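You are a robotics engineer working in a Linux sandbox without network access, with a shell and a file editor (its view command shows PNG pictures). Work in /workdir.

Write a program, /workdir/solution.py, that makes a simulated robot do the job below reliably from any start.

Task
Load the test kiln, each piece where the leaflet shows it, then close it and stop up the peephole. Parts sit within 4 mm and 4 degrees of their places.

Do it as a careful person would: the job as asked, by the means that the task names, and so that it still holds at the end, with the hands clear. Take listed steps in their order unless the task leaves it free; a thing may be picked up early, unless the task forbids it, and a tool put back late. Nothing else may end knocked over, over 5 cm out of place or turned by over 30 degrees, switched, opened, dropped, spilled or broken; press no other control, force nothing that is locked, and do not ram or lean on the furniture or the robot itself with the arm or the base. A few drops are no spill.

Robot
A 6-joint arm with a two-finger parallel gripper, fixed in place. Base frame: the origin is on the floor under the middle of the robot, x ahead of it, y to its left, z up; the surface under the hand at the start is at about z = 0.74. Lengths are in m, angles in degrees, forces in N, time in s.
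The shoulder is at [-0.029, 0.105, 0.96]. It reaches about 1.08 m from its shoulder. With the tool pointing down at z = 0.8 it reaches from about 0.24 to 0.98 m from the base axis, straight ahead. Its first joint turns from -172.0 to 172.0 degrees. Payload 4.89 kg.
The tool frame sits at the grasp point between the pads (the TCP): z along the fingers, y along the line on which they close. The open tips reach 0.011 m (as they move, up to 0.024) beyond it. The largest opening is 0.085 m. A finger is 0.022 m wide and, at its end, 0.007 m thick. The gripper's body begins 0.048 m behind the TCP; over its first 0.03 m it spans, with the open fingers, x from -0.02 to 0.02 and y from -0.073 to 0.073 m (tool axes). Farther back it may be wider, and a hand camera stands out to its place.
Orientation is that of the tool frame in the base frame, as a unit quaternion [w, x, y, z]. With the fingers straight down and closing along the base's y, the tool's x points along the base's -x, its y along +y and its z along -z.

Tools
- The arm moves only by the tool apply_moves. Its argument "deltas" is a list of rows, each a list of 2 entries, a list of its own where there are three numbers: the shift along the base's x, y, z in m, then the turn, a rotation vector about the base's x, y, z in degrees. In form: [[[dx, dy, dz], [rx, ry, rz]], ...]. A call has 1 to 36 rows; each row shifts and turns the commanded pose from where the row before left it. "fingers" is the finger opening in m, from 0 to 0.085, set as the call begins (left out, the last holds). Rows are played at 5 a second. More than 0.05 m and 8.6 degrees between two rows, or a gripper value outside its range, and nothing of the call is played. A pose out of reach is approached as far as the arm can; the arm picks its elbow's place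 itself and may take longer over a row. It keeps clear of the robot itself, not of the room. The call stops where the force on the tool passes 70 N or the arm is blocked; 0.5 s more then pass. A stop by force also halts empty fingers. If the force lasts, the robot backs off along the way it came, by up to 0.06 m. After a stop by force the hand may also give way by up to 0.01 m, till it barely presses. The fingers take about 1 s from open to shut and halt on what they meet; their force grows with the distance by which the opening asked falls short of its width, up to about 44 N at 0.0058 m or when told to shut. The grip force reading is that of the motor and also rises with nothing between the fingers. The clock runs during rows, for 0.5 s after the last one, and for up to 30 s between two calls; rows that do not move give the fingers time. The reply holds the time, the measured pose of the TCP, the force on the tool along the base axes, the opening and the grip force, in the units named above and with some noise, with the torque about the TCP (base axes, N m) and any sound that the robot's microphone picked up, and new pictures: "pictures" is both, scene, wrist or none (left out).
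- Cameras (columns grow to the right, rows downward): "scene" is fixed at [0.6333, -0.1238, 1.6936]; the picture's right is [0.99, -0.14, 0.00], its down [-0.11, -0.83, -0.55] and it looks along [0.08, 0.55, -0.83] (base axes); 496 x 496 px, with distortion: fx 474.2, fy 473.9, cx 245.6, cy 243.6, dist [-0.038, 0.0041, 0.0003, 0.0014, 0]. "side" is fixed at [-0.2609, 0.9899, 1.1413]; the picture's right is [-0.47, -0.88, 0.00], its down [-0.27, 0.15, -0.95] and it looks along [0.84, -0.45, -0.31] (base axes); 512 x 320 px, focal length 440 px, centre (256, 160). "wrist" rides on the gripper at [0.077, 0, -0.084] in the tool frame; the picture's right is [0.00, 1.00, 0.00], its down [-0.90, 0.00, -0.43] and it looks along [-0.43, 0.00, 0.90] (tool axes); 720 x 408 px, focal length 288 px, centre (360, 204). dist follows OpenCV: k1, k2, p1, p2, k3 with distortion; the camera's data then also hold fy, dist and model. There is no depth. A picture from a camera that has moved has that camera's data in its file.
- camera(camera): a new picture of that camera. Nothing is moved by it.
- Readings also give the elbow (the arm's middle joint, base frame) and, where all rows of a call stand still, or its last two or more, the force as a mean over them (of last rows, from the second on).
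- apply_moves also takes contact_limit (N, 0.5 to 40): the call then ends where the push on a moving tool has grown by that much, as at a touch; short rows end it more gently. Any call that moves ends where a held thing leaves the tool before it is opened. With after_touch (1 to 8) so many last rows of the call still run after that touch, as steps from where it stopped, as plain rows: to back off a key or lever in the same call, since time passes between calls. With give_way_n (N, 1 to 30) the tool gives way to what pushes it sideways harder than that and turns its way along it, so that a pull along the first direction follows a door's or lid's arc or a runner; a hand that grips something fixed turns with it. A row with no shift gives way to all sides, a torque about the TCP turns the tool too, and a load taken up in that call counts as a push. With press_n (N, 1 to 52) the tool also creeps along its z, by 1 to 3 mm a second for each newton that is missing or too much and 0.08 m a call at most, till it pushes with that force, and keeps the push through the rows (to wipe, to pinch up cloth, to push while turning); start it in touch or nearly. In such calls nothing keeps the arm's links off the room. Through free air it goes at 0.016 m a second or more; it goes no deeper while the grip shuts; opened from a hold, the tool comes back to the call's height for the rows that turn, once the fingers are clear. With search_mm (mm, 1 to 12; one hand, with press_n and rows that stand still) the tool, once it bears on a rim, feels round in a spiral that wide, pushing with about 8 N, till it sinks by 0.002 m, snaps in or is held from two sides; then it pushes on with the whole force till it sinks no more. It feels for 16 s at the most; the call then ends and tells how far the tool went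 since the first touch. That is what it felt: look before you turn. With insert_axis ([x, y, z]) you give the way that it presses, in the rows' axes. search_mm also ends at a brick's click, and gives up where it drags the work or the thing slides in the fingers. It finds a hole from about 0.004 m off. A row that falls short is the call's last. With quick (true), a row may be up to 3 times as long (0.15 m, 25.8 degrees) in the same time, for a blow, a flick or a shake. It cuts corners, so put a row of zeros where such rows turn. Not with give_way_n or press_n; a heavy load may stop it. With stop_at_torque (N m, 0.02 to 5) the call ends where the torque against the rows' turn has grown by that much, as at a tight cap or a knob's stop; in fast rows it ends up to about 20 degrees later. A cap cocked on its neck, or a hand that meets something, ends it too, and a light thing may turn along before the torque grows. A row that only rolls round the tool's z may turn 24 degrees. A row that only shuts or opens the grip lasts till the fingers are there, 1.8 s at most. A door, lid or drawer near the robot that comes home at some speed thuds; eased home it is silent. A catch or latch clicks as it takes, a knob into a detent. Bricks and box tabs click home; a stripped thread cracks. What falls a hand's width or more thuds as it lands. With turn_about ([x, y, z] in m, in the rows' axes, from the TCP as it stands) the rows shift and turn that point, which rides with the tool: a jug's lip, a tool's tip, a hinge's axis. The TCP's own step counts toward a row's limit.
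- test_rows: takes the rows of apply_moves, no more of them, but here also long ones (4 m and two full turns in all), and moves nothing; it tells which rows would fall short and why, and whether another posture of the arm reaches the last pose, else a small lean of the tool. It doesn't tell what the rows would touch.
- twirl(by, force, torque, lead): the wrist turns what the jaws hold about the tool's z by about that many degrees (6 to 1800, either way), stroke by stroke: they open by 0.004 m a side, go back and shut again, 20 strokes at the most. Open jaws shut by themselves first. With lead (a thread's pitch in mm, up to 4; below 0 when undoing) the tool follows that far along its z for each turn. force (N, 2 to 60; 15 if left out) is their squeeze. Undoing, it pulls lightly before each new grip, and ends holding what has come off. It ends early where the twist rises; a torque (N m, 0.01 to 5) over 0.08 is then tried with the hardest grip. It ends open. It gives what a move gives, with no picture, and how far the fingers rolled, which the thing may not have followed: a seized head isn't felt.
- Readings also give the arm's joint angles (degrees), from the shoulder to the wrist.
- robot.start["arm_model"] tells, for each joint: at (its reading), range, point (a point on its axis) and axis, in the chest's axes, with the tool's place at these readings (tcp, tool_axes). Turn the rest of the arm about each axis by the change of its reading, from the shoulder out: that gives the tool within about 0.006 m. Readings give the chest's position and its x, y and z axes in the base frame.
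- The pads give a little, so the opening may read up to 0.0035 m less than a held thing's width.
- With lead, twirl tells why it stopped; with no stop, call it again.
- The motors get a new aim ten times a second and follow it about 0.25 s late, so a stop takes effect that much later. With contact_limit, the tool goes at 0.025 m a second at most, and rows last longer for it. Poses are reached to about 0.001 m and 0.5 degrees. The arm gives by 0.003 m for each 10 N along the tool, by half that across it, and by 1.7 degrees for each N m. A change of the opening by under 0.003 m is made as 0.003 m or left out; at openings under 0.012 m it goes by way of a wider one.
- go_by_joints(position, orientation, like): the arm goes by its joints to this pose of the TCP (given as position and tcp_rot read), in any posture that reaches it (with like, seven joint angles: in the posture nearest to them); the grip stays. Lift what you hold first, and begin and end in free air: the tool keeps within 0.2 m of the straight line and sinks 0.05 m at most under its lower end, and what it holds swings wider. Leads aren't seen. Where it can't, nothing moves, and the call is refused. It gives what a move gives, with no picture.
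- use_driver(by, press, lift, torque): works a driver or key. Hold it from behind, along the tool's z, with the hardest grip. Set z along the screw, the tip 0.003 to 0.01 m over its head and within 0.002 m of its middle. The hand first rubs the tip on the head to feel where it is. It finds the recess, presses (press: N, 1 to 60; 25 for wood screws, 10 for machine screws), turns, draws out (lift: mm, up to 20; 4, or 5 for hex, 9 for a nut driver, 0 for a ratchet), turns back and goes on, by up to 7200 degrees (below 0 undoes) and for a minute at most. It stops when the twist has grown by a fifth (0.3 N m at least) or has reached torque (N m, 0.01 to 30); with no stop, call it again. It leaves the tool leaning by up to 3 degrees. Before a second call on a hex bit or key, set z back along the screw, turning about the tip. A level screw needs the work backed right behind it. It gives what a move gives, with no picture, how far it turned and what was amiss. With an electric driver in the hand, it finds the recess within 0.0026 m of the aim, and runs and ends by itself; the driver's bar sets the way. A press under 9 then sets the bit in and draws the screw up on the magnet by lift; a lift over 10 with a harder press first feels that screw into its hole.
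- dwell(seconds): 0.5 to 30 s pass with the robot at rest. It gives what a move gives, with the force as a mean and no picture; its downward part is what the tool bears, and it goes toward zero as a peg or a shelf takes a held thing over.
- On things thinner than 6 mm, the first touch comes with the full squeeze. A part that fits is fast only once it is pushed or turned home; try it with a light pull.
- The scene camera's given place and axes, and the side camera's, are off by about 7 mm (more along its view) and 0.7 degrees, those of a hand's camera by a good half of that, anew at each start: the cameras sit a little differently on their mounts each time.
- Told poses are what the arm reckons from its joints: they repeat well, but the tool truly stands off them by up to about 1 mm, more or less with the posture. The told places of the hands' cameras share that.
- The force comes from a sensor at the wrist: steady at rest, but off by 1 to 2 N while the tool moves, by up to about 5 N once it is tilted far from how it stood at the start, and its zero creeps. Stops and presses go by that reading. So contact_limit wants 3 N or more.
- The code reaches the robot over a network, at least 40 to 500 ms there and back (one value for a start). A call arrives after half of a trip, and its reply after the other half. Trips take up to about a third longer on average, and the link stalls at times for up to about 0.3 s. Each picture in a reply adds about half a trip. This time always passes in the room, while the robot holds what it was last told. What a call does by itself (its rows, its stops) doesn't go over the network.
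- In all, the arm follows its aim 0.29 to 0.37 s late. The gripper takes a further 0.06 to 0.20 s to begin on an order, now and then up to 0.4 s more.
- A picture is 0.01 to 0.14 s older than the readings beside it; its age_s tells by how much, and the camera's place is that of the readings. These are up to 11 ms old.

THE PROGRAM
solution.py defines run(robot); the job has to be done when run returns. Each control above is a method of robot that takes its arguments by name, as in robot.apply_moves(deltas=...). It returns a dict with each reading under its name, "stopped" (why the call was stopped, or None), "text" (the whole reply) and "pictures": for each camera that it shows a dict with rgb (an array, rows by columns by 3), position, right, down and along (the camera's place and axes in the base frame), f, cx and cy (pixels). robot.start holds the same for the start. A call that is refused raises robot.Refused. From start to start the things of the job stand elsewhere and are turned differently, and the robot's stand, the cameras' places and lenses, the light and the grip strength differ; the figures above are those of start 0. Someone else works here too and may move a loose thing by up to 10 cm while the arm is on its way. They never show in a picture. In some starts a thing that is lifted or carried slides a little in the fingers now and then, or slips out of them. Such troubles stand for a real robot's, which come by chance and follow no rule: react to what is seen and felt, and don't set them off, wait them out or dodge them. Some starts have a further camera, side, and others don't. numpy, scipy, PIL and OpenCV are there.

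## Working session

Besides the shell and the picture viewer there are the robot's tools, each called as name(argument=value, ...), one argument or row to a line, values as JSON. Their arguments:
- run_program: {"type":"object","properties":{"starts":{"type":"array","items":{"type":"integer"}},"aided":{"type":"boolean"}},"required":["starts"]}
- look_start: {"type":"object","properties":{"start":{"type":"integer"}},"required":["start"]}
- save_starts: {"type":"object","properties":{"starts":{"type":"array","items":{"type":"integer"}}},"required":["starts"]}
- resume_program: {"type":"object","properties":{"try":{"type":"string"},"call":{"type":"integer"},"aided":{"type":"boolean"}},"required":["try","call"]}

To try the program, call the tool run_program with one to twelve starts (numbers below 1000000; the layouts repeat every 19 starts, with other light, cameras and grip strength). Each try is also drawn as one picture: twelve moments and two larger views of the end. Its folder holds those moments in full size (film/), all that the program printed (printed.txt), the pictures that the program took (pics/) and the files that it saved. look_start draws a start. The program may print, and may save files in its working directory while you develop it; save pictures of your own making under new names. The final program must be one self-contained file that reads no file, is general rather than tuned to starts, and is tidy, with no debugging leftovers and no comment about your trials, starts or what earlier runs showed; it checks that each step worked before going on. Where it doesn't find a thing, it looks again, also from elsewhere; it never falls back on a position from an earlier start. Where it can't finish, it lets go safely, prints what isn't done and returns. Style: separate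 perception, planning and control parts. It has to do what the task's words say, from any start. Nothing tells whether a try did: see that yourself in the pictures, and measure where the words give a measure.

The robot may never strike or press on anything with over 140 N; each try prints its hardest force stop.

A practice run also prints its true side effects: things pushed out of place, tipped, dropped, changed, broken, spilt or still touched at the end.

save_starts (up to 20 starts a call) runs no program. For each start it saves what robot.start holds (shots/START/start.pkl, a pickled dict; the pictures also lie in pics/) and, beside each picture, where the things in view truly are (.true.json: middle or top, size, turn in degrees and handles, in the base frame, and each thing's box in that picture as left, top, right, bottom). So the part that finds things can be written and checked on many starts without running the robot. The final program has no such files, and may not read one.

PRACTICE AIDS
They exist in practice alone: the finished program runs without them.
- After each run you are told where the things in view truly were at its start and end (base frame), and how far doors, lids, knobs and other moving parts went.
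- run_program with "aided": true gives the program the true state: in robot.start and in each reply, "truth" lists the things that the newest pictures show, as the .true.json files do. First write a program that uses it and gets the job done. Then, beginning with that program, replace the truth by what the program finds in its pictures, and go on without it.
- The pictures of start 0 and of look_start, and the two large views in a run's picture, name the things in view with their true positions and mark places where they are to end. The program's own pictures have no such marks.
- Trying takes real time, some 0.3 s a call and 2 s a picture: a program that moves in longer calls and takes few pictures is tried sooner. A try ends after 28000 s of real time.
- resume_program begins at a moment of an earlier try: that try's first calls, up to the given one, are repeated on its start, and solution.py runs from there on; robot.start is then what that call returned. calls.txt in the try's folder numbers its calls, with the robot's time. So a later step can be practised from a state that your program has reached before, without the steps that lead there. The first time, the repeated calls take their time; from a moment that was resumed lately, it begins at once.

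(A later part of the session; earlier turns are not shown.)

```bash
cd /workdir && cat src/c_view.py
```

```text
# ======================================================================================
# Perception
# ======================================================================================

class Thing:
    """A shape at a pose."""

    def __init__(self, shape, pose):
        self.shape, self.pose = shape, pose

    @property
    def middle(self):
        return apply(self.pose, self.shape.middle)

    @property
    def corners(self):
        return apply(self.pose, self.shape.corners)

    @property
    def shell(self):
        return apply(self.pose, self.shape.shell)

    @property
    def bottom(self):
        return self.corners[:, 2].min()

    @property
    def top(self):
        return self.corners[:, 2].max()

    def moved(self, change):
        return Thing(self.shape, change @ self.pose)

    def resting(self, level):
        """The thing as it would rest on a level, on the side that it has most nearly down."""
        up = max(np.vstack([self.pose[:3, :3].T, -self.pose[:3, :3].T]), key=lambda axis: axis[2])
        square = self.moved(turn(angle_between(up, Z) * unit(np.cross(up, Z)), self.middle))
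        return square.moved(shift((level - square.bottom) * Z))


def aligned(thing, pose):
    """The same thing, described by the one of its like poses that lies nearest to this pose."""
    ahead = thing.pose[:3, :3].T @ pose[:3, :2]
    yaw = bearing((ahead[0, 0] + ahead[1, 1], ahead[1, 0] - ahead[0, 1]))
    if thing.shape.symmetry:
        yaw -= wrap(yaw, thing.shape.symmetry)
    return Thing(thing.shape, thing.pose @ turn(yaw * Z))


def offset(thing, pose):
    """How far a thing is from a pose: the distance of its middle, and the turn."""
    return np.array([length(thing.middle - apply(pose, thing.shape.middle)),
                     length(turn_between(aligned(thing, pose).pose, pose))])


def clearance(points, things, above=-np.inf):
    """The least gap, up to 0.05 m, between points and those parts of things that rise above a level."""
    gap = 0.05
    for thing in things:
        local = apply(inverse(thing.pose), points)
        for solid in thing.shape.bulk:
            near = ((local > solid.low - gap) & (local < solid.high + gap)).all(axis=1)
            if near.any() and apply(thing.pose, solid.corners)[:, 2].max() > above:
                gap = min(gap, solid.distance(local[near]).min())
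    return gap


def can_clash(thing, other):
    """All shapes shut each other out, except that the bung goes into the wall section."""
    return (thing.shape, other.shape) != (BUNG, WALL)


def overlaps(thing, others):
    """Whether much of a thing would lie within the others."""
    core = apply(thing.pose, thing.shape.core)
    return clearance(core, [other for other in others if can_clash(thing, other)]) < -2 * MM


def sample(image, pixels):
    """The image's values at (column, row) places, interpolated."""
    flat = (np.reshape(pixels, (-1, 2)) - 0.5).astype(np.float32)
    width = 1024
    padded = np.zeros((len(flat) // width + 1, width, 2), np.float32)
    padded.reshape(-1, 2)[:len(flat)] = flat
    values = cv2.remap(image, padded, None, cv2.INTER_LINEAR, borderMode=cv2.BORDER_REPLICATE)
    return values.reshape(-1, *image.shape[2:])[:len(flat)].reshape(*pixels.shape[:-1], *image.shape[2:])


class Lens:
    """A camera: its told seat on what carries it, how it truly sits there, and how grey looks to it."""

    def __init__(self, picture, carrier=np.eye(4)):
        told = shift(picture["position"])
        told[:3, :3] = Rotation.from_matrix(
            np.c_[picture["right"], picture["down"], picture["along"]]).as_matrix()
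        self.seat = inverse(carrier) @ told
        self.mount = np.eye(4)
        self.grey = np.full(3, 110.0)


class View:
    """One picture with its camera; for the hand's camera also the tool's pose and opening."""

    def __init__(self, picture, lens, tool=np.eye(4), opening=None):
        rgb = np.asarray(picture["rgb"])
        self.focal = np.array([picture["f"], picture.get("fy", picture["f"])])
        self.centre = np.array([picture["cx"], picture["cy"]])
        if picture.get("dist") is not None:
            matrix = np.vstack([np.c_[np.diag(self.focal), self.centre - 0.5], Z])
            rgb = cv2.undistort(rgb, matrix, np.asarray(picture["dist"], float))
        self.image = cv2.GaussianBlur(rgb.astype(np.float32), (0, 0), 0.7)
        self.size = np.array(rgb.shape[1::-1])
        self.lens, self.tool = lens, tool
        self.fingers = [] if opening is None else fingers(round(opening / MM))

    @property
    def camera(self):
        return self.tool @ self.lens.seat @ self.lens.mount

    @property
    def eye(self):
        return self.camera[:3, 3]

    def project(self, points):
        local = apply(inverse(self.camera), points)
        return local[..., :2] / np.maximum(local[..., 2:], 1e-3) * self.focal + self.centre

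    def on_level(self, pixels, z):
        """Where the sight lines of pixels meet the level z (very far away if they don't)."""
        flat = (np.asarray(pixels, float) - self.centre) / self.focal
        rays = np.concatenate([flat, np.ones_like(flat[..., :1])], axis=-1) @ self.camera[:3, :3].T
        return self.eye + rays * (z - self.eye[2]) / np.minimum(rays[..., 2:], -1e-3)

    def pixel_size(self, point):
        return max(apply(inverse(self.camera), point)[2], 0.03) / self.focal[0]

    def frames(self, pixels, border=3):
        return ((pixels > border) & (pixels < self.size - border)).all(axis=-1)

    def shows(self, points, others=()):
        """Which points lie in the picture, hidden neither by the fingers nor by other things."""
        seen = self.frames(self.project(points))
        blockers = [(self.tool, self.fingers, 1.2 * MM)] if self.fingers else []
        blockers += [(other.pose, other.shape.bulk, -0.8 * MM) for other in others]
        for pose, solids, margin in blockers:
            back = inverse(pose)
            local, eye = apply(back, points), apply(back, self.eye)
            for solid in solids:
                seen[seen] = ~solid.hides(local[seen], eye, margin)
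        return seen

    def tint(self, colour):
        """How surely each pixel has this colour (0 to 1)."""
        hue, saturation, value = self.shades
        if colour == "pale":
            return np.clip((value - 1.1) / 0.4, 0, 1) * (saturation < 0.48)
        if colour == "buff":
            tan = (np.abs(hue - 40) < 14) & (saturation > 0.17)
            return np.clip((value - 1.5) / 0.3, tan, 1) * (saturation < 0.45)
        if colour == "black":
            return np.clip((0.9 - value) / 0.35, 0, 1) * (saturation < 0.25)
        middle, tolerance, least, most = HUES[colour]
        return np.float32((np.abs(wrap(hue - middle)) < tolerance) & (saturation > least)
                          & (saturation < most) & (value > 0.25))

    def shades(self):
        return cv2.split(cv2.cvtColor(np.float32((self.image + 3) / self.lens.grey), cv2.COLOR_RGB2HSV))

    def clear(self):
        """1 for the pixels that look down past the fingers."""
        pixels = np.stack(np.meshgrid(*map(np.arange, self.size)), axis=-1)
        mask = np.float32(np.linalg.norm(self.on_level(pixels, TABLE_Z) - self.eye, axis=-1) < 2)
        for solid in self.fingers:
            outline = cv2.convexHull(np.int32(self.project(apply(self.tool, solid.corners)).clip(-5e3, 5e3)))
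            cv2.fillConvexPoly(mask, outline, 0)
        return cv2.erode(mask, np.ones((7, 7)))

    def from_above(self, values, grid):
        """Pixel values laid out on a grid of level points; 0 where the view doesn't show them."""
        steps = np.c_[grid[0, 1] - grid[0, 0], grid[1, 0] - grid[0, 0], grid[0, 0] - self.eye]
        matrix = np.vstack([np.c_[np.diag(self.focal), self.centre - 0.5], Z]) @ self.camera[:3, :3].T @ steps
        return cv2.warpPerspective(values * self.clear, matrix, grid.shape[1::-1],
                                   flags=cv2.INTER_LINEAR | cv2.WARP_INVERSE_MAP)

    def edge_maps(self):
        """How clear an edge runs through each pixel (0 to 1), for eight directions."""
        scale = self.image.mean(axis=2, keepdims=True) + 25
        across = cv2.Sobel(self.image, cv2.CV_32F, 1, 0) / 4 / scale
        down = cv2.Sobel(self.image, cv2.CV_32F, 0, 1) / 4 / scale
        xx, xy, yy = (across * across).sum(axis=2), (across * down).sum(axis=2), (down * down).sum(axis=2)
        strength = np.sqrt(xx + yy)
        clarity = strength / (strength + 0.12)
        direction = 0.5 * np.arctan2(2 * xy, xx - yy)
        return np.stack([cv2.GaussianBlur(clarity * np.cos(direction - k * np.pi / 8) ** 8, (0, 0), 0.8)
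                         for k in range(8)])


class Outline:
    """The edges of a thing that a view should show, as points with their normals in the picture."""

    def __init__(self, thing, view, others=(), most=None):
        rows = thing.shape.edges
        eye = apply(inverse(thing.pose), view.eye)
        sight = unit(eye - rows[:, :3])
        first, second = (sight * rows[:, 6:9]).sum(axis=1), (sight * rows[:, 9:12]).sum(axis=1)
        sharp = np.where(rows[:, 12] == BODY_EDGE, (rows[:, 6:9] * rows[:, 9:12]).sum(axis=1) < 0.6,
                         rows[:, 12] != ROUND_LIP)
        wanted = ((first > 0) != (second > 0)) | (sharp & (first > 0.12) & (second > 0.12))
        rows = rows[wanted & (np.abs((sight * rows[:, 3:6]).sum(axis=1)) < 0.93)]
        if most and len(rows) > most:
            rows = rows[np.linspace(0, len(rows) - 1, most).astype(int)]
        if len(thing.shape.solids) > 1:
            for solid in thing.shape.solids:
                rows = rows[~solid.hides(rows[:, :3], eye, -0.3 * MM)]
        whole = max(len(rows), 1)
        rows = rows[view.shows(apply(thing.pose, rows[:, :3]), others)]
        self.view, self.share = view, len(rows) / whole
        self.local, self.kinds = rows[:, :3], rows[:, 12]
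        self.pixels = view.project(apply(thing.pose, self.local))
        ahead = view.project(apply(thing.pose, self.local + 0.1 * MM * rows[:, 3:6]))
        self.normals = unit(ahead - self.pixels)[:, ::-1] * (-1, 1)

    def match(self, reach):
        """Find the picture's edge near each point: its offset in pixels and its clarity (0 to 1)."""
        steps = np.arange(-np.ceil(reach) - 2.5, np.ceil(reach) + 2.6, 0.5)
        across = self.pixels[:, None] + steps[:, None] * self.normals[:, None]
        beside = self.normals[:, None, ::-1] * (-1, 1)
        profile = sum(sample(self.view.image, across + side * beside) for side in (-1, 0, 1)) / 3
        step = np.linalg.norm(profile[:, 6:-2] - profile[:, 2:-6], axis=2)
        dip = 2 * ((profile[:, 8:] + profile[:, :-8]) / 2 - profile[:, 4:-4]).mean(axis=2).clip(0)
        strength = np.where(self.kinds[:, None] == PEN_LINE, dip, step)
        strength /= profile.mean(axis=(1, 2))[:, None] + 25
        before, here, after = strength[:, :-2], strength[:, 1:-1], strength[:, 2:]
        clarity = np.where((here >= before) & (here > after), here ** 2 / (here ** 2 + 0.07 ** 2), 0)
        offsets = steps[5:-5] + 0.25 * (before - after) / np.minimum(before - 2 * here + after, -1e-9)
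        merit = clarity * np.sqrt(here) * np.exp(-0.5 * (steps[5:-5] / reach) ** 2)
        best = np.arange(len(merit)), merit.argmax(axis=1)
        return np.where(clarity[best] > 0, offsets[best], 0), clarity[best]

    def support(self):
        """How well the picture bears out each point (0 to 1)."""
        offsets, clarity = self.match(1.5)
        return clarity * np.exp(-0.5 * (offsets / 0.9) ** 2)

    def misfit(self, pose):
        """How far the points move along their normals if the thing is at this pose."""
        return ((self.view.project(apply(pose, self.local)) - self.pixels) * self.normals).sum(axis=1)


def nudge(steps):
    """A small pose from three shifts in mm and three turns in degrees."""
    return shift(steps[:3] * MM) @ turn(steps[3:])


def solve_step(outlines, reach, misfits, amounts, spreads):
    """One robust least-squares step that brings outlines onto the edges of their pictures.

    `misfits(amounts)` gives the outlines' moves; `spreads` tell how far each amount may stray.
    """
    offsets, clarity = np.concatenate([outline.match(reach) for outline in outlines], axis=1)
    now = misfits(amounts)
    slopes = np.stack([(misfits(amounts + 0.01 * axis) - now) / 0.01 for axis in np.eye(len(amounts))], 1)
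    stiffness = np.diag(2.0 / np.square(spreads))
    change = np.zeros(len(amounts))
    for scale in (reach, reach / 2, reach / 4, reach / 4):
        weights = clarity / (1 + ((offsets - now - slopes @ change) / max(scale, 0.4)) ** 2)
        weighted = slopes.T * weights
        change = np.linalg.solve(weighted @ slopes + stiffness,
                                 weighted @ (offsets - now) - stiffness @ amounts)
    return amounts + change


# How far a fit may stray along and about each axis (mm, degrees).
STANDING = np.array([30, 30, 0.5, 0.01, 0.01, 30])
PERCHED = np.array([10, 10, 6, 6, 6, 10])
IN_FINGERS = np.array([6, 1, 4, 1, 8, 1])
ASKEW = np.array([6, 1, 6, 3, 8, 5])
IN_PEEPHOLE = np.array([2, 2, 1, 2, 10, 1])


def refine(thing, views, others=(), spreads=STANDING, axes=None, reaches=(4, 3, 2, 1.5)):
    """Fit a thing to the edges in the views; the spreads hold along the given axes, else the base's."""
    pivot = shift(thing.middle) if axes is None else axes

    def pose_for(amounts):
        return pivot @ nudge(amounts) @ inverse(pivot) @ thing.pose

    amounts = np.zeros(6)
    for reach in reaches:
        outlines = [Outline(Thing(thing.shape, pose_for(amounts)), view, others) for view in views]
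        outlines = [outline for outline in outlines if len(outline.local) > 5]
        if outlines:
            amounts = solve_step(
                outlines, reach,
                lambda tried: np.concatenate([o.misfit(pose_for(tried)) for o in outlines]),
                amounts, spreads)
    return Thing(thing.shape, pose_for(amounts))


def edge_support(thing, view, others=()):
    """The share of a thing's expected edges that the picture has, and the share in view at all."""
    outline = Outline(thing, view, others)
    return (float(outline.support().mean()), outline.share) if len(outline.local) >= 10 else (0.0, 0.0)


def search(thing, view, extent, swing, others=(), plane=np.eye(4)):
    """The best of a grid of shifts (up to `extent`) and turns (up to `swing`) in a frame's x-y plane."""
    step = 1.6 * view.pixel_size(thing.middle)
    shifts = level_grid(extent, extent, step).reshape(-1, 3) @ plane[:3, :3].T
    turns = 1 + 2 * int(np.ceil(np.radians(swing) * thing.shape.radius / (1.5 * step)))
    best, best_merit = thing, 0
    for angle in np.linspace(-swing, swing, turns):
        pose = turn(angle * plane[:3, 2], thing.middle) @ thing.pose
        outline = Outline(Thing(thing.shape, pose), view, others, most=150)
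        if len(outline.local) < 10:
            continue
        pixels = view.project(apply(pose, outline.local) + shifts[:, None])
        columns, rows = pixels.astype(int).clip(0, view.size - 1).transpose(2, 0, 1)
        bins = np.round(np.arctan2(*outline.normals.T[::-1]) * 8 / np.pi).astype(int) % 8
        merits = (view.edge_maps[bins, rows, columns] * view.frames(pixels)).mean(axis=1)
        if merits.max() > best_merit:
            best, best_merit = Thing(thing.shape, shift(shifts[merits.argmax()]) @ pose), merits.max()
    return best


def calibrate(kiln, views):
    """Fit the kiln base and the hand camera's seat on its mount together; gives the base."""
    lens = views[0].lens
    spreads = np.array([100, 100, 3, 0.01, 0.01, 30, 5, 5, 9, 0.8, 0.8, 0.8])

    def adopt(amounts):
        lens.mount = nudge(amounts[6:])
        return Thing(KILN, kiln.pose @ nudge(amounts[:6]))

    def misfits(amounts):
        pose = adopt(amounts).pose
        return np.concatenate([outline.misfit(pose) for outline in outlines])

    amounts = np.zeros(12)
    views = [view for view in views if Outline(kiln, view).share > 0.3]
    fits = [refine(search(adopt(amounts), view, 0.025, 2), [view], (), PERCHED) for view in views]
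    for reach in (5, 4, 3, 2, 1.5):
        outlines = [Outline(fit, view) for fit, view in zip(fits, views)]
        amounts = solve_step(outlines, reach, misfits, amounts, spreads)
        fits = [adopt(amounts)] * len(views)
    return adopt(amounts)


def guess_kiln(view, hand):
    """Guesses at the kiln base with their edge support, best first: evenly bright squares of its
    size, in darker surroundings, on the side of the robot where the hand is."""
    cell, half = 0.006, 200
    axis = np.arange(-half, half + 1) * cell
    grid = np.stack([*np.meshgrid(axis, axis), np.full((len(axis),) * 2, LEDGE * MM)], axis=-1)
    light = np.log(view.image.mean(axis=2) + 20)
    guesses = []
    for yaw in range(0, 90, 6):
        points = apply(standing_at(0, 0, TABLE_Z, yaw), grid)
        pixels = view.project(points)
        flat = sample(light, pixels)
        core, near, wide = (cv2.blur(flat, (size, size)) for size in (27, 35, 43))
        ring = (wide * 43 ** 2 - near * 35 ** 2) / (43 ** 2 - 35 ** 2)
        merit = core - ring - 0.7 * np.sqrt(np.abs(cv2.blur(flat ** 2, (27, 27)) - core ** 2))
        distance = np.linalg.norm(points[..., :2], axis=-1)
        behind = unit(points[..., :2]) @ unit(hand[:2]) < 0
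        merit[~view.frames(pixels, 10) | (distance > 1.1) | (distance < 0.3) | behind] = -1
        peaks = (merit >= cv2.dilate(merit, np.ones((21, 21)))) & (merit > 0.1)
        guesses += [(value, *point[:2], yaw) for value, point in zip(merit[peaks], points[peaks])]
    kept = []
    for value, x, y, yaw in sorted(guesses, reverse=True):
        if len(kept) < 4 and all(length(other.pose[:2, 3] - (x, y)) > 0.08 for _, _, other in kept):
            rough = [search(Thing(KILN, standing_at(x, y, TABLE_Z, yaw + more)), view, 0.02, 9)
                     for more in (0, 90)]
            supports = [edge_support(refine(kiln, [view], (), PERCHED), view)[0] for kiln in rough]
            kept.append((value * max(supports), max(supports), refine(rough[np.argmax(supports)], [view])))
    return [entry[1:] for entry in sorted(kept, key=lambda entry: -entry[0])]


def face_front(kiln, views):
    """Turn the square base by quarter turns until its red arrow marks the front."""
    def merit(pose):
        spots = apply(pose, FRONT_ARROW + MM * np.array([(0, 0, 0), (3, 2, 0), (-3, 2, 0)]))
        redness = [0.0]
        for view in views:
            if view.shows(spots, [Thing(KILN, pose)]).all():
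                red, green, blue = (sample(view.image, view.project(spots)) / view.lens.grey).T + 0.05
                redness.append(np.median(np.log(2 * red / (green + blue))))
        marks = np.mean([edge_support(Thing(KILN, pose), view)[0] for view in views])
        return np.mean(sorted(redness)[-3:]) + 3 * marks + 0.3 * pose[:2, 1] @ unit(pose[:2, 3])

    return Thing(KILN, max((kiln.pose @ turn(yaw * Z) for yaw in (0, 90, 180, 270)), key=merit))


def measure_grey(kiln, views):
    """How the table around the kiln looks to the camera."""
    points = apply(kiln.pose, level_grid(0.3, 0.15, 0.01)).reshape(-1, 3)
    seen = [sample(view.image, view.project(points[view.shows(points, [kiln])])) for view in views]
    return np.median(np.vstack(seen), axis=0) + 3


def table_ends(kiln, worktop, views):
    """Where the table ends, along the kiln's x: at the first long edges left and right of the worktop."""
    local = level_grid(1, 0.15, 2 * MM) - 0.05 * Y
    grid, across = apply(kiln.pose, local), 4 * MM * kiln.pose[:3, 0]
    total = count = 0
    for view in views:
        left, right = (sample(view.image, view.project(grid + side * across)) for side in (-1, 1))
        step = np.linalg.norm(left - right, axis=2) / (left.mean(axis=2) + 25)
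        seen = view.from_above(1, grid)
        total, count = total + seen * step / (step + 0.12), count + seen
    clarity = np.median(total / np.maximum(count, 1), axis=0)
    clarity -= cv2.blur(clarity[None], (41, 1))[0]
    ends = []
    for side, corner in zip((-1, 1), worktop):
        outward = side * local[0, :, 0]
        beyond = outward > min(side * corner[0], 0.9)
        ends.append(side * outward[beyond & (clarity >= 0.65 * clarity[beyond].max())].min())
        note('end', ends[-1].round(3))
    return ends


def colour_support(thing, view, others=()):
    """The share of a thing's coloured faces that shows that colour, less the share around it."""
    shape, tint = thing.shape, view.tint(thing.shape.colour)
    points, normals = apply(thing.pose, shape.skin[:, :3]), shape.skin[:, 3:] @ thing.pose[:3, :3].T
    points = points[(unit(view.eye - points) * normals).sum(axis=1) > 0.3]
    points = points[view.shows(points, others)]
    if len(points) < 3:
        return 0.5
    inside = sample(tint, view.project(points)).mean()
    if shape.colour not in HUES:
        return float(inside)
    pixels = view.project(thing.corners).clip(-5e3, 5e3)
    body = cv2.fillConvexPoly(np.zeros(tint.shape, np.uint8), cv2.convexHull(np.int32(pixels)), 1)
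    ring = cv2.dilate(body, np.ones((19, 19))) > cv2.dilate(body, np.ones((7, 7)))
    return float(max(0, inside - tint[ring].sum() / max(ring.sum(), 1)))


def likeness(thing, views, others=()):
    """How well the views bear out a thing, from 0 to 1."""
    total = weight = 0.0
    for view in views:
        edges, share = edge_support(thing, view, others)
        if share > 0.15:
            total += share ** 2 * edges * min(1.0, 1.6 * colour_support(thing, view, others))
            weight += share ** 2
    return total / max(weight, 0.1) / FAINT.get(thing.shape, 1)


@functools.cache
def postures(shape):
    """A shape at the origin in each way that it may rest, with the level of its coloured section."""
    things = [Thing(shape, pose).resting(0) for pose in (np.eye(4), *FALLS.get(shape, ()))]
    return [(thing, apply(thing.pose, shape.level * Z)[2]) for thing in things]


@functools.cache
def footprint(model, level, yaw, cell):
    """A filter that answers to a thing's coloured section, turned by yaw, in bare surroundings."""
    solids = model.shape.tinted
    corners = apply(model.pose, np.vstack([solid.corners for solid in solids]))
    half = np.linalg.norm(corners[:, :2], axis=1).max() + 7 * cell
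    points = apply(inverse(turn(yaw * Z) @ model.pose), level_grid(half, half, cell, level))
    gap = np.min([solid.distance(points) for solid in solids], axis=0)
    inside, around = gap <= 0, (gap > 2 * cell) & (gap < 6 * cell)
    return np.float32(inside / inside.sum() - around / around.sum())


def spots(model, level, views, area):
    """Rough places, in a model's posture, at which the views agree on its colour, likeliest first."""
    shape, (frame, half_x, half_y) = model.shape, area
    cell = float(np.clip(shape.radius / 20, 2 * MM, 6 * MM))
    grid = apply(frame, level_grid(half_x, half_y, cell, level))
    evidence = (sum(view.from_above(view.tint(shape.colour), grid) for view in views)
                / np.maximum(sum(view.from_above(1, grid) for view in views), 1))
    kernels = (footprint(model, level, yaw, cell) for yaw in shape.yaws)
    merits = np.stack([cv2.filter2D(evidence, -1, each, borderType=cv2.BORDER_CONSTANT) for each in kernels])
    best, yaws = merits.max(axis=0), np.take(shape.yaws, merits.argmax(axis=0))
    best[best < cv2.dilate(best, np.ones((15, 15)))] = 0
    while best.max() > 0.12:
        row, column = peak = np.unravel_index(best.argmax(), best.shape)
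        best[max(row - 10, 0):row + 11, max(column - 10, 0):column + 11] = 0
        yield model.moved(shift(grid[peak] - level * Z - frame[:3, 3]) @ frame @ turn(yaws[peak] * Z))


def settle(guess, views, others=(), extent=8 * MM, swing=12):
    """Fit a standing thing near a guess: coarsely in the best view, then finely in all that show it."""
    shares = np.array([Outline(guess, view, others, most=100).share for view in views])
    if shares.max() < 0.15:
        return guess
    best = views[np.argmax(shares ** 2 / [view.pixel_size(guess.middle) for view in views])]
    rough = search(guess, best, extent, swing if guess.shape.symmetry else 0, others)
    showing = [view for view, share in zip(views, shares) if share > 0.1]
    return refine(rough, showing, others, reaches=(3, 2, 1.5))


def face_peephole(wall, views, others=()):
    """Turn the wall section by quarter turns to fit its handles and peephole; also gives by what margin."""
    def merit(thing):
        outlines = [Outline(thing, view, others) for view in views]
        return sum(np.where(outline.kinds == PAINT_EDGE, 1.0, 0.3) @ (outline.support() - 0.2)
                   for outline in outlines if len(outline.local))

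    turned = [Thing(WALL, wall.pose @ turn(yaw * Z)) for yaw in (0, 90, 180, 270)]
    merits = np.array([merit(thing) for thing in turned])
    return turned[merits.argmax()], np.diff(np.sort(merits))[-1]


def find(shape, views, area, others=(), count=6):
    """Things of this shape that stand or lie in the area, as (likeness, thing), likeliest first."""
    guesses, found = [], []
    for model, level in postures(shape):
        free = (guess for guess in spots(model, level, views, area) if not overlaps(guess, others))
        guesses += itertools.islice(free, count)
    if shape is BUNG:
        guesses += [Thing(BUNG, guess.pose @ turn(180 * Z)) for guess in guesses]
    for guess in guesses:
        thing = settle(guess, views, others, max(8 * MM, shape.radius / 8), 45 if shape is LID else 12)
        if shape is WALL:
            thing = face_peephole(thing, views, others)[0]
        if not overlaps(thing, others):
            found.append((likeness(thing, views, others), thing))
    return sorted(found, key=lambda entry: -entry[0])
```

```bash
cd /workdir && cat src/d_scene.py
```

```text
LIKELY, CLEARLY_BETTER = 0.5, 0.12


def likeliest(things, views, others, measure=likeness):
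    """The thing that the views bear out best, with its likeness; a later one has to be clearly better."""
    best, best_score = None, -1.0
    for thing in things:
        score = measure(thing, views, others)
        if score > best_score + CLEARLY_BETTER:
            best, best_score = thing, score
    return best, best_score


def held_likeness(thing, views, others):
    """The likeness of a thing in the fingers.

    The wall section lies in the hand's shade, so only its edges count, and they have to fit both ways.
    """
    if thing.shape is not WALL:
        return likeness(thing, views, others)
    outline = Outline(thing, views[0], others)
    if len(outline.local) < 10:
        return 0.0
    support, across = outline.support(), np.abs(outline.normals[:, 1]) > 0.7
    means = [(support[group].sum() + 2 * support.mean()) / (group.sum() + 2) for group in (across, ~across)]
    return float(np.sqrt(np.prod(means)))


class Scene:
    """What is believed to stand where. `lost` has the last known poses of pieces that have gone.

    `worktop` is the part of the table in use, as two corners, and `ends` its ends; both in the kiln's frame.
    """

    def __init__(self, kiln):
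        self.kiln, self.worktop, self.ends = kiln, None, (-1.0, 1.0)
        self.cards, self.pieces, self.lost = [], [], []

    @property
    def things(self):
        return [self.kiln, *self.cards, *self.pieces]

    @property
    def level(self):
        return self.kiln.pose[2, 3]

    @property
    def missing(self):
        """The shapes that are not accounted for, the large ones first."""
        wanted = Counter(step.shape for step in STEPS) - Counter(piece.shape for piece in self.pieces)
        return sorted(wanted.elements(), key=lambda shape: -shape.radius)

    def without(self, piece):
        scene = copy.copy(self)
        scene.pieces = [other for other in self.pieces if other is not piece]
        return scene

    def replace(self, piece, seen):
        """Believe a piece to be as it was seen or, with None, to be lost."""
        self.pieces = self.without(piece).pieces
        if seen:
            self.pieces.append(seen)
        else:
            self.lost.append(piece)

    def target(self, step):
        """Where a step's piece belongs; the lid and the bung go by the wall section as it sits."""
        wall = step.shape in (LID, BUNG) and self.placed(WALL_STEP)
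        return (wall.pose @ inverse(WALL_STEP.place) if wall else self.kiln.pose) @ step.place

    def fills(self, piece, step):
        return piece.shape is step.shape and (offset(piece, self.target(step)) < step.slack).all()

    def placed(self, step):
        """The piece that sits in a step's place, or None."""
        return next((piece for piece in self.pieces if self.fills(piece, step)), None)

    def open_steps(self):
        return [step for step in STEPS if not self.placed(step)]

    def next_step(self):
        return next(iter(self.open_steps()), None)

    def piece_for(self, step):
        """The nearest piece that would do for a step and has no place yet, or None."""
        taken = [self.placed(other) for other in STEPS]
        free = [piece for piece in self.pieces if piece.shape is step.shape and piece not in taken]
        return min(free, key=lambda piece: offset(piece, self.target(step))[0], default=None)

    def take_stock(self, views):
        """The first look round: the pieces, the cards, the part of the table in use, and its ends."""
        self.find_missing(views)
        for shape in (LEAFLET, PLAN_CARD):
            found = find(shape, views, next(self.areas(shape)), self.things)
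            self.cards += [card for score, card in found[:1] if score > 0.8 * LIKELY]
        corners = np.vstack([thing.corners for thing in (self.kiln, *self.pieces)])
        local = apply(inverse(self.kiln.pose), corners)[:, :2]
        self.worktop = local.min(axis=0), local.max(axis=0)
        self.ends = table_ends(self.kiln, self.worktop, views)

    def areas(self, shape):
        """Where a shape may stand, as (frame, half width, half depth): the table, then on other things."""
        yield self.kiln.pose, 0.75, 0.5
        levels = {FLOOR * MM} | {step.place[2, 3] for step in STEPS if step.shape is shape}
        for level in sorted(levels):
            yield shift(level * Z) @ self.kiln.pose, 0.14, 0.14
        for piece in self.pieces:
            deck = DECKS.get(piece.shape)
            if deck:
                yield (standing_at(*piece.middle[:2], piece.bottom + deck * MM, 0),
                       piece.shape.radius, piece.shape.radius)

    def find_missing(self, views):
        for shape in self.missing:
            best, best_score = None, LIKELY
            for area in self.areas(shape):
                for score, thing in find(shape, views, area, self.things)[:1]:
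                    if score > 0.4 * LIKELY:
                        perched = refine(thing, views, self.things, PERCHED, reaches=(8, 6, 4, 3, 2, 1.5))
                        thing, score = likeliest([thing, perched], views, self.things)
                    if score > best_score and not overlaps(thing, self.things):
                        best, best_score = thing, score
                if best_score > LIKELY + CLEARLY_BETTER:
                    break
            note('found', shape.name, round(best_score, 2), best and apply(inverse(self.kiln.pose), best.middle).round(3), best and round(angle_between(best.pose[:3, 2], Z)), thing=best)
            self.pieces += [best] if best else []

    def squared(self, piece):
        """The piece as it would rest on the nearest level that can bear it."""
        levels = [frame[2, 3] for frame, _, _ in self.without(piece).areas(piece.shape)]
        return piece.resting(min(levels, key=lambda z: abs(z - piece.bottom)))

    def doubts(self, piece, views, plainly, held=None):
        """Whether views that show a piece speak against its believed pose.

        Past a held piece, only a view that shows most of it counts.
        """
        least, slack = (0.7 * LIKELY, (5 * MM, 5)) if plainly else (LIKELY, (1.5 * MM, 1.5))
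        others, share = self.without(piece).things + ([held] if held else []), 0.7 if held else 0.25
        views = [view for view in views if Outline(piece, view, others, most=100).share > share]
        seen, score = likeliest([piece, settle(piece, views, others)], views, others) if views else (piece, 1)
        note('doubt?', piece.shape.name, len(views), round(score, 2), offset(seen, piece.pose).round(4), thing=seen)
        return score < least or (offset(seen, piece.pose) > slack).any()

    def sight(self, piece, views, least=LIKELY):
        """Measure a piece anew near its believed pose; gives it as it is seen, or None."""
        others = self.without(piece).things
        square = self.squared(piece)
        near = [settle(square, views, others, *scope) for scope in ((0, 0), (8 * MM, 12), (20 * MM, 12))]
        fits = [max(near, key=lambda fit: likeness(fit, views, others))]
        if not is_near(square.pose, piece.pose, MM, 1):
            fits.append(settle(piece, views, others))
        if len(views) > 1:
            fits += [refine(fit, views, others, PERCHED) for fit in fits]
        seen, score = likeliest(fits, views, others)
        note('sight', piece.shape.name, round(score, 2), offset(seen, piece.pose).round(4), *(['fit%d' % fits.index(seen)] if seen is not fits[0] else []), thing=seen)
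        seen = seen if score > least else None
        self.replace(piece, seen)
        return seen


class Hold:
    """A piece in the fingers, posed in the tool frame and followed there by the hand's camera."""

    def __init__(self, thing, width):
        self.thing, self.width = thing, width
        self.seen = None

    @staticmethod
    def slides(thing, view, others):
        """Guesses at how a held thing has moved: along the pads, twisted, askew, or sunk on its far side."""
        tcp, pads = view.tool[:3, 3], view.tool @ turn(90 * X)
        extent = max(14 * MM, thing.shape.radius / 7)
        for guess in (thing, search(thing, view, 0, 15, others, plane=view.tool)):
            yield search(guess, view, extent, 15, others, plane=pads)
        yield refine(thing, [view], others, ASKEW, view.tool, reaches=(30, 20, 12, 8, 6, 4, 3))
        for sag in (3, 6, 9) if thing.shape is WALL else ():
            sunk = thing.moved(turn(sag * unit(np.cross(Z, thing.middle - tcp)), tcp))
            yield refine(search(sunk, view, extent, 5, others, plane=pads), [view], others, ASKEW, view.tool,
                         reaches=(12, 8, 6, 4, 3))

    def watch(self, view, others):
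        """Follow any slide since the last picture, and give the piece's likeness.

        The first picture only tells how the piece looks in the fingers.
        """
        before = (self.seen or self.thing).moved(view.tool)
        guesses = [before, *self.slides(before, view, others)] if self.seen else [before]
        fits = [refine(guess, [view], others, IN_FINGERS, view.tool) for guess in guesses]
        best, score = likeliest([before, *fits] if self.seen else fits, [view], others, held_likeness)
        seen = best.moved(inverse(view.tool))
        note('hold', seen.shape.name, round(held_likeness(before, [view], others), 2), round(score, 2), *(() if best is before else (((seen.middle - (self.seen or self.thing).middle) / MM).round(1), turn_between((self.seen or self.thing).pose, seen.pose).round(1), 'SLID' if self.seen else '')), thing=best)
        if self.seen is None:
            self.seen = seen
        elif score > 0.5 * LIKELY:
            self.thing, self.seen = self.thing.moved(seen.pose @ inverse(self.seen.pose)), seen
        return score
```

```bash
cd /workdir && cat src/h_job.py
```

```text
class Loader:
    """Does the leaflet's steps one after the other, checks each, and mends what goes wrong."""

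    MOST_ATTEMPTS = 8   # for one step
    MOST_MOVES = 10     # for one step, with those that clear its way
    SQUEEZE = 8 * MM

    # Outlooks over the table, in the kiln's frame: x, y, heading, distance, lean.
    ROUND = [(-0.3, 0.17, 10, 0.46, 22), (-0.4, -0.16, 0, 0.42, 3), (0, -0.17, 0, 0.42, 3),
             (0.4, -0.16, 0, 0.42, 3), (0.33, 0.15, -10, 0.46, 22), (0, 0.2, 0, 0.47, 24)]
    SECOND_ROUND = [(-0.2, 0.1, -40, 0.42, 5), (-0.5, 0.1, 30, 0.42, 15), (-0.35, -0.15, 70, 0.42, 0),
                    (0, -0.15, 70, 0.42, 0), (0, -0.15, -70, 0.42, 0), (0.35, -0.15, -70, 0.42, 0),
                    (0.5, 0.1, -30, 0.42, 15), (0.2, 0.1, 40, 0.42, 5)]

    def __init__(self, robot):
        self.arm = Arm(robot)
        self.kinematics = Kinematics(robot.start)
        self.scene = self.planner = self.hold = None
        self.doubts = Counter()

    def work(self):
        self.survey()
        attempts, step = Counter(), STEPS[0]
        while attempts[step] < self.MOST_ATTEMPTS:
            try:
                self.regain()
                step = self.scene.next_step()
                if step is None or step.covers or attempts[step]:
                    self.check_kiln(step)
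                if step is None:
                    return
                self.load(step)
            except Trouble as trouble:
                print(f"{step.shape.name if step else 'last check'}: {trouble}")
            attempts[step] += 1
        raise Trouble("too many attempts")

    def withdraw(self):
        """Put down anything still held, if need be right below the hand, and take the hand clear."""
        if self.is_holding():
            with contextlib.suppress(Trouble):
                self.set_aside()
        if self.is_holding():
            self.arm.feel(shift((self.scene.level - self.arm.aim[2, 3]) * Z) @ self.arm.aim, 5)
            self.arm.set_fingers(self.hold.width + PLACE_ROOM)
        if self.scene and self.arm.aim[2, 3] < self.scene.level + 0.25:
            self.arm.feel(shift(0.1 * Z) @ self.arm.aim, 10)

    # ---- getting about and looking

    def go(self, pose, opening=WIDEST_OPENING):
        held = self.hold and self.hold.thing
        poses = None if pose is None else self.planner.route(self.arm.aim, pose, opening, held)
        if poses is None:
            raise Trouble("there is no clear way")
        if held:
            self.arm.follow(poses, 0.03)
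        else:
            self.arm.follow(poses, 0.045, fingers=float(opening))

    def look_from(self, outlooks):
        """Pictures from those of the outlooks (target, heading, distance, lean) that can be got to."""
        views = []
        for outlook in outlooks:
            try:
                self.go(self.planner.outlook(*outlook))
                views.append(self.arm.look())
            except Trouble as trouble:
                print(f"an outlook is left out: {trouble}")
        return views

    def over_table(self, outlooks):
        kiln = self.scene.kiln.pose
        return [(apply(kiln, (x, y, 0)), bearing(kiln[:, 1]) + heading, distance, lean)
                for x, y, heading, distance, lean in outlooks]

    def around(self, point, distance=0.3, veer=35, lean=8):
        """Two outlooks on a point, from the kiln's front left and front right."""
        return [(point, bearing(self.scene.kiln.pose[:, 1]) + side, distance, lean) for side in (-veer, veer)]

    def kiln_guesses(self):
        """Places at which to look for the kiln: what the fixed cameras suggest, then all round."""
        pictures, hand = self.arm.robot.start["pictures"], self.arm.pose[:3, 3]
        for name in ("scene", "side"):
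            if name in pictures:
                yield from (kiln for _, kiln in guess_kiln(View(pictures[name], Lens(pictures[name])), hand))
        for veer in (0, 25, -25):
            yield Thing(KILN, turn((bearing(hand) + veer) * Z) @ standing_at(0.7, 0, TABLE_Z, 0))

    def find_kiln(self):
        """Find the kiln base and calibrate the hand's camera on it; gives the views of it."""
        for guess in self.kiln_guesses():
            self.scene = Scene(guess)
            self.planner = Planner(self.kinematics, self.scene)
            self.arm.lens.mount = np.eye(4)
            views = self.look_from([(guess.middle, bearing(guess.middle), 0.38, 0)])
            found = views and guess_kiln(views[0], self.arm.pose[:3, 3])
            note('kiln', [round(support, 2) for support, _ in found])
            support, kiln = max(found, key=lambda entry: entry[0], default=(0, None))
            if support < 0.9 * LIKELY:
                continue
            kiln = self.scene.kiln = face_front(kiln, views)
            views += self.look_from((kiln.middle, bearing(kiln.pose[:, 1]) + veer, 0.28, lean)
                                    for veer, lean in ((-135, -15), (-65, 0), (65, 0), (135, -15)))
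            kiln = self.scene.kiln = face_front(calibrate(kiln, views), views)
            note('calibrated', [round(edge_support(kiln, view)[0], 2) for view in views])
            if len(views) > 2 and np.mean([edge_support(kiln, view)[0] for view in views]) > LIKELY:
                return views
        self.scene = None
        raise Trouble("the kiln is nowhere to be seen")

    def survey(self):
        views = self.find_kiln()
        self.arm.lens.grey = measure_grey(self.scene.kiln, views)
        views += self.look_from(self.over_table(self.ROUND))
        self.scene.kiln = calibrate(self.scene.kiln, views)
        self.scene.take_stock(views)
        note('survey', self.scene.kiln.pose[:3, 3].round(4), round(bearing(self.scene.kiln.pose[:, 0]), 2), len(views), len(self.scene.pieces), len(self.scene.cards), scene=self.scene)
        if self.scene.missing:
            self.search()

    def search(self):
        """Look for missing pieces: where they were last, then over the table, then from other sides."""
        spots = [(*piece.middle[:2], self.scene.level + 0.04) for piece in self.scene.lost]
        rounds = [self.around(np.array(spot), 0.33) for spot in spots]
        for outlooks in rounds + [self.over_table(self.SECOND_ROUND), self.over_table(self.ROUND)]:
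            views = self.look_from(outlooks)
            if views:
                self.scene.find_missing(views)
            if not self.scene.missing:
                break
        self.scene.lost = []

    def regain(self):
        """After a setback, put down what is still in the fingers and find what has gone astray."""
        if self.is_holding():
            self.set_aside()
        elif self.hold:
            self.scene.lost.append(self.hold.thing.moved(self.arm.pose))
            self.hold = None
        if self.scene.lost:
            self.search()

    def check_kiln(self, step):
        """See that the steps before this one (None: all steps) still hold, as far as they can be seen.

        Before the wall section goes on, the camera also looks under the shelves.
        """
        middle, below = self.scene.kiln.middle + (0.04 if step else 0.09) * Z, step is WALL_STEP
        low_outlooks = self.around(middle, 0.28, 75, 45)[::-1] if below else []
        views = self.look_from(self.around(middle) + low_outlooks)
        doubted = []
        for piece in filter(None, map(self.scene.placed, reversed(STEPS))):
            covered = self.planner.without(piece).in_the_way(piece)
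            if (below or not covered) and self.scene.doubts(piece, views, covered):
                doubted.append(piece)
        for piece in doubted:
            if piece in self.scene.pieces:
                self.uncover(piece)
                self.scene.sight(piece, self.near_views(piece), 0.5 * LIKELY)
        if self.scene.next_step() is not step:
            raise Trouble("something in the kiln is out of place")

    def near_views(self, piece):
        """Pictures of a piece from near by, from either side and from the front."""
        distance = 0.16 + piece.shape.radius
        views = self.look_from([*self.around(piece.middle, distance, 55, 10),
                                (piece.middle, bearing(self.scene.kiln.pose[:, 1]), distance, 28)])
        if not views:
            raise Trouble(f"the {piece.shape.name} cannot be looked at")
        return views

    # ---- handling

    def is_holding(self):
        return self.hold is not None and self.arm.opening > self.hold.width - 0.7 * self.SQUEEZE

    def heeds(self, doubt):
        """A doubt that rests on a single picture is heeded once for each step."""
        key = doubt, self.scene.next_step()
        self.doubts[key] += 1
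        return self.doubts[key] == 1

    def load(self, step):
        """Bring a piece to a step's place, and see that it is there."""
        if not self.scene.piece_for(step):
            self.search()
        for _ in range(self.MOST_MOVES):
            if self.scene.placed(step):
                note('placed', step.shape.name, (offset(self.scene.placed(step), self.scene.target(step)) / (MM, 1)).round(1))
                return
            piece, target = self.scene.piece_for(step), self.scene.target(step)
            if not piece:
                raise Trouble("it is nowhere to be seen")
            move = self.planner.next_move(piece, target)
            if not move:
                self.draw_in(piece)
                continue
            note('move', move.piece.shape.name, round(move.cost, 1), round(move.grip.cost, 1), self.kinematics.joints(move.pick).round(), '' if self.scene.fills(Thing(move.piece.shape, move.target), step) else 'relay')
            self.carry(move)

    def uncover(self, piece):
        """Set aside whatever lies over a piece."""
        for _ in range(self.MOST_MOVES):
            move = self.planner.without(piece).in_the_way(piece) and self.planner.next_move(piece)
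            if not move:
                return
            note('move', move.piece.shape.name, round(move.cost, 1), 'uncover')
            self.carry(move)

    def carry(self, move):
        try:
            if self.pick(move):
                self.put(move.target)
        except Trouble:
            if not self.hold:
                self.planner.shunned.append(move.pick)
            raise

    def draw_in(self, piece):
        """Pull nearer a wall section that no grip serves; any other such piece is to be found anew."""
        haul = piece.shape is WALL and self.planner.without(piece).haul(piece)
        if not haul:
            self.scene.replace(piece, None)
            raise Trouble("no grip serves")
        hook, pull = haul
        back = shift(-HOVER * hook[:3, 2])
        self.go(back @ hook, 0)
        if self.arm.feel(hook, 6) < 2.5 * MM:
            self.arm.feel(shift(pull) @ hook, 15)
            note('haul', self.arm.reading['wrist_force'], self.kinematics.joints(hook).round())
        drawn = piece.moved(shift(0.75 * (self.arm.pose - hook)[:3, 3] * (1, 1, 0)))
        self.arm.follow([back @ self.arm.aim])
        self.scene.replace(piece, drawn)
        if not self.scene.sight(drawn, self.near_views(drawn)):
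            raise Trouble("it is not where it was drawn to")

    def pick(self, move):
        """Take a piece up; False if it isn't quite where it was believed, so that a new plan is due.

        A piece that looks wrong in the fingers is let go and measured again.
        """
        piece, width, step = move.piece, move.grip.width, self.scene.next_step()
        way = self.planner.without(piece).way_out(piece)
        out, hover = shift(way), shift(unit(way) * min(length(way), HOVER))
        self.go(out @ move.pick, width + PICK_ROOM)
        if length(way) > HOVER:
            self.arm.follow([hover @ move.pick])
        seen = self.scene.sight(piece, [self.arm.look()])
        if not seen or (offset(seen, piece.pose) > (5 * MM, 4)).any() or self.scene.next_step() is not step:
            self.arm.follow([out @ move.pick])
            if seen:
                return False
            raise Trouble(f"the {piece.shape.name} is not where it was")
        tool = aligned(seen, piece.pose).pose @ inverse(piece.pose) @ move.pick
        self.arm.follow([hover @ tool])
        met = self.arm.feel(tool, 6) > 2.5 * MM
        if not met:
            self.arm.set_fingers(width - self.SQUEEZE)
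            note('grip', round(self.arm.opening / MM, 1), self.arm.reading['finger_force'], self.arm.reading['wrist_force'], ((self.arm.pose - tool)[:3, 3] / MM).round(1))
        if met or abs(self.arm.opening - width + MM) > 4.5 * MM:
            self.scene.replace(seen, None)
            self.let_go(width + PICK_ROOM, out @ tool)
            raise Trouble("the fingers met something" if met else "the fingers did not shut on the piece")
        hold = Hold(Thing(piece.shape, inverse(move.grip.tool)), width)
        if hold.watch(self.arm.look(), self.scene.without(seen).things) < LIKELY and self.heeds("grip"):
            self.let_go(width + PICK_ROOM, out @ tool)
            return False
        self.scene.pieces.remove(seen)
        self.hold = hold
        self.arm.follow([out @ tool])
        return True

    def put(self, target):
        """Set the held piece down at a pose, let go once it is borne there, and see how it sits."""
        piece, width = Thing(self.hold.thing.shape, target), self.hold.width
        step = next((step for step in STEPS if self.scene.fills(piece, step)), None)
        way, engagement = self.planner.way_out(piece), step.engagement if step else 0.0
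        out, sideways = shift(way), way[2] == 0
        self.go(out @ target @ inverse(self.hold.thing.pose), width)
        for attempt in range(3):
            self.check_hold(step)
            tool = target @ inverse(self.hold.thing.pose)
            self.arm.follow([out @ tool])
            short = self.arm.feel(tool, 8 if engagement else 5, 8 * MM, engagement)
            if sideways and attempt > 0 and short > 3.5 * MM:
                self.arm.feel_round(-way)
                short = (self.arm.pose - tool)[:3, 3] @ unit(way)
            note('touch', round(short / MM, 1), self.arm.reading['wrist_force'], round(self.arm.opening / MM, 1), ((self.arm.pose - tool)[:3, 3] @ target[:3, :3] / MM).round(1))
            if short < (3.5 * MM if sideways or attempt == 0 else 0.01):
                break
            self.arm.follow([shift(way - short * unit(way)) @ self.arm.aim])
            if short > 0.015 and not sideways:
                self.planner.shunned.append(tool)
                raise Trouble("something is in the piece's way")
        else:
            raise Trouble("the piece does not go home")
        if sideways:
            self.arm.ease(tool, apply(target, PEG_MIDDLE))
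        self.hold = None
        self.scene.pieces.append(piece)
        self.let_go(width + PLACE_ROOM, shift(way - short * unit(way)) @ self.arm.aim)
        if sideways:
            self.square(piece, tool, width, way)
        elif not self.scene.sight(piece, [self.arm.look()]):
            raise Trouble(f"the {piece.shape.name} is not as it was put")

    def check_hold(self, step):
        """Measure the piece in the fingers; on its way to a step's place, also look over the kiln's load."""
        view = self.arm.look()
        score = self.hold.watch(view, self.scene.things)
        if not self.is_holding():
            raise Trouble("the piece has slipped out")
        if step and score < LIKELY and self.heeds("hold"):
            raise Trouble("the piece sits badly in the fingers")
        load = filter(None, map(self.scene.placed, STEPS if step else ()))
        held = self.hold.thing.moved(view.tool)
        if any(self.scene.doubts(piece, [view], True, held) for piece in load) and self.heeds("load"):
            raise Trouble("something in the kiln seems to have moved")

    def let_go(self, opening, retreat):
        """Open the fingers a little, and wide once the hand has drawn back."""
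        self.arm.set_fingers(opening)
        self.arm.follow([retreat])
        self.arm.set_fingers(WIDEST_OPENING)

    def square(self, bung, tool, width, way):
        """The bung can roll about its peg as it is let go; if it has, grip it again where it sits."""
        target = bung.pose
        for _ in range(self.MOST_ATTEMPTS):
            views = self.near_views(bung)
            bung = self.scene.sight(bung, views)
            if not bung:
                raise Trouble("the bung is not as it was put")
            others = self.scene.without(bung).things
            seated = refine(bung, views, others, IN_PEEPHOLE, target @ shift(PEG_MIDDLE))
            aside = (apply(inverse(target) @ seated.pose, PEG_MIDDLE) - PEG_MIDDLE)[0]
            note('square', round(aside / MM, 1), (turn_between(target, seated.pose) @ target[:3, :3]).round(1), ((seated.middle - apply(target, BUNG.middle)) @ target[:3, :3] / MM).round(1), len(views), thing=seated)
            if abs(turn_between(target, seated.pose) @ target[:3, 1]) < 1.3:
                return
            again = shift(aside * target[:3, 0]) @ tool
            self.go(shift(way) @ again, width + PICK_ROOM)
            if self.arm.feel(again, 6) < 2.5 * MM:
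                self.arm.set_fingers(width - self.SQUEEZE)
                self.arm.ease(again, apply(target, PEG_MIDDLE))
            self.let_go(width + PLACE_ROOM, shift(way) @ self.arm.aim)

    def set_aside(self):
        """Put the held piece on a free place on the table."""
        grip = Grip(inverse(self.hold.thing.pose), self.hold.width, 0)
        move = self.planner.aside(self.hold.thing.moved(self.arm.pose), [(0, grip, self.arm.pose)])
        if not move:
            raise Trouble("there is no place to put it down")
        self.put(move.target)


def run(robot):
    loader = Loader(robot)
    try:
        loader.work()
        print("The kiln is loaded and closed, and the peephole is stopped.")
    except Trouble as trouble:
        steps = loader.scene.open_steps() if loader.scene else STEPS
        print(f"Given up ({trouble}). Not in place: {', '.join(step.shape.name for step in steps)}.")
        try:
            loader.withdraw()
        except Trouble as further:
            print(f"The hand could not be taken clear: {further}")
```

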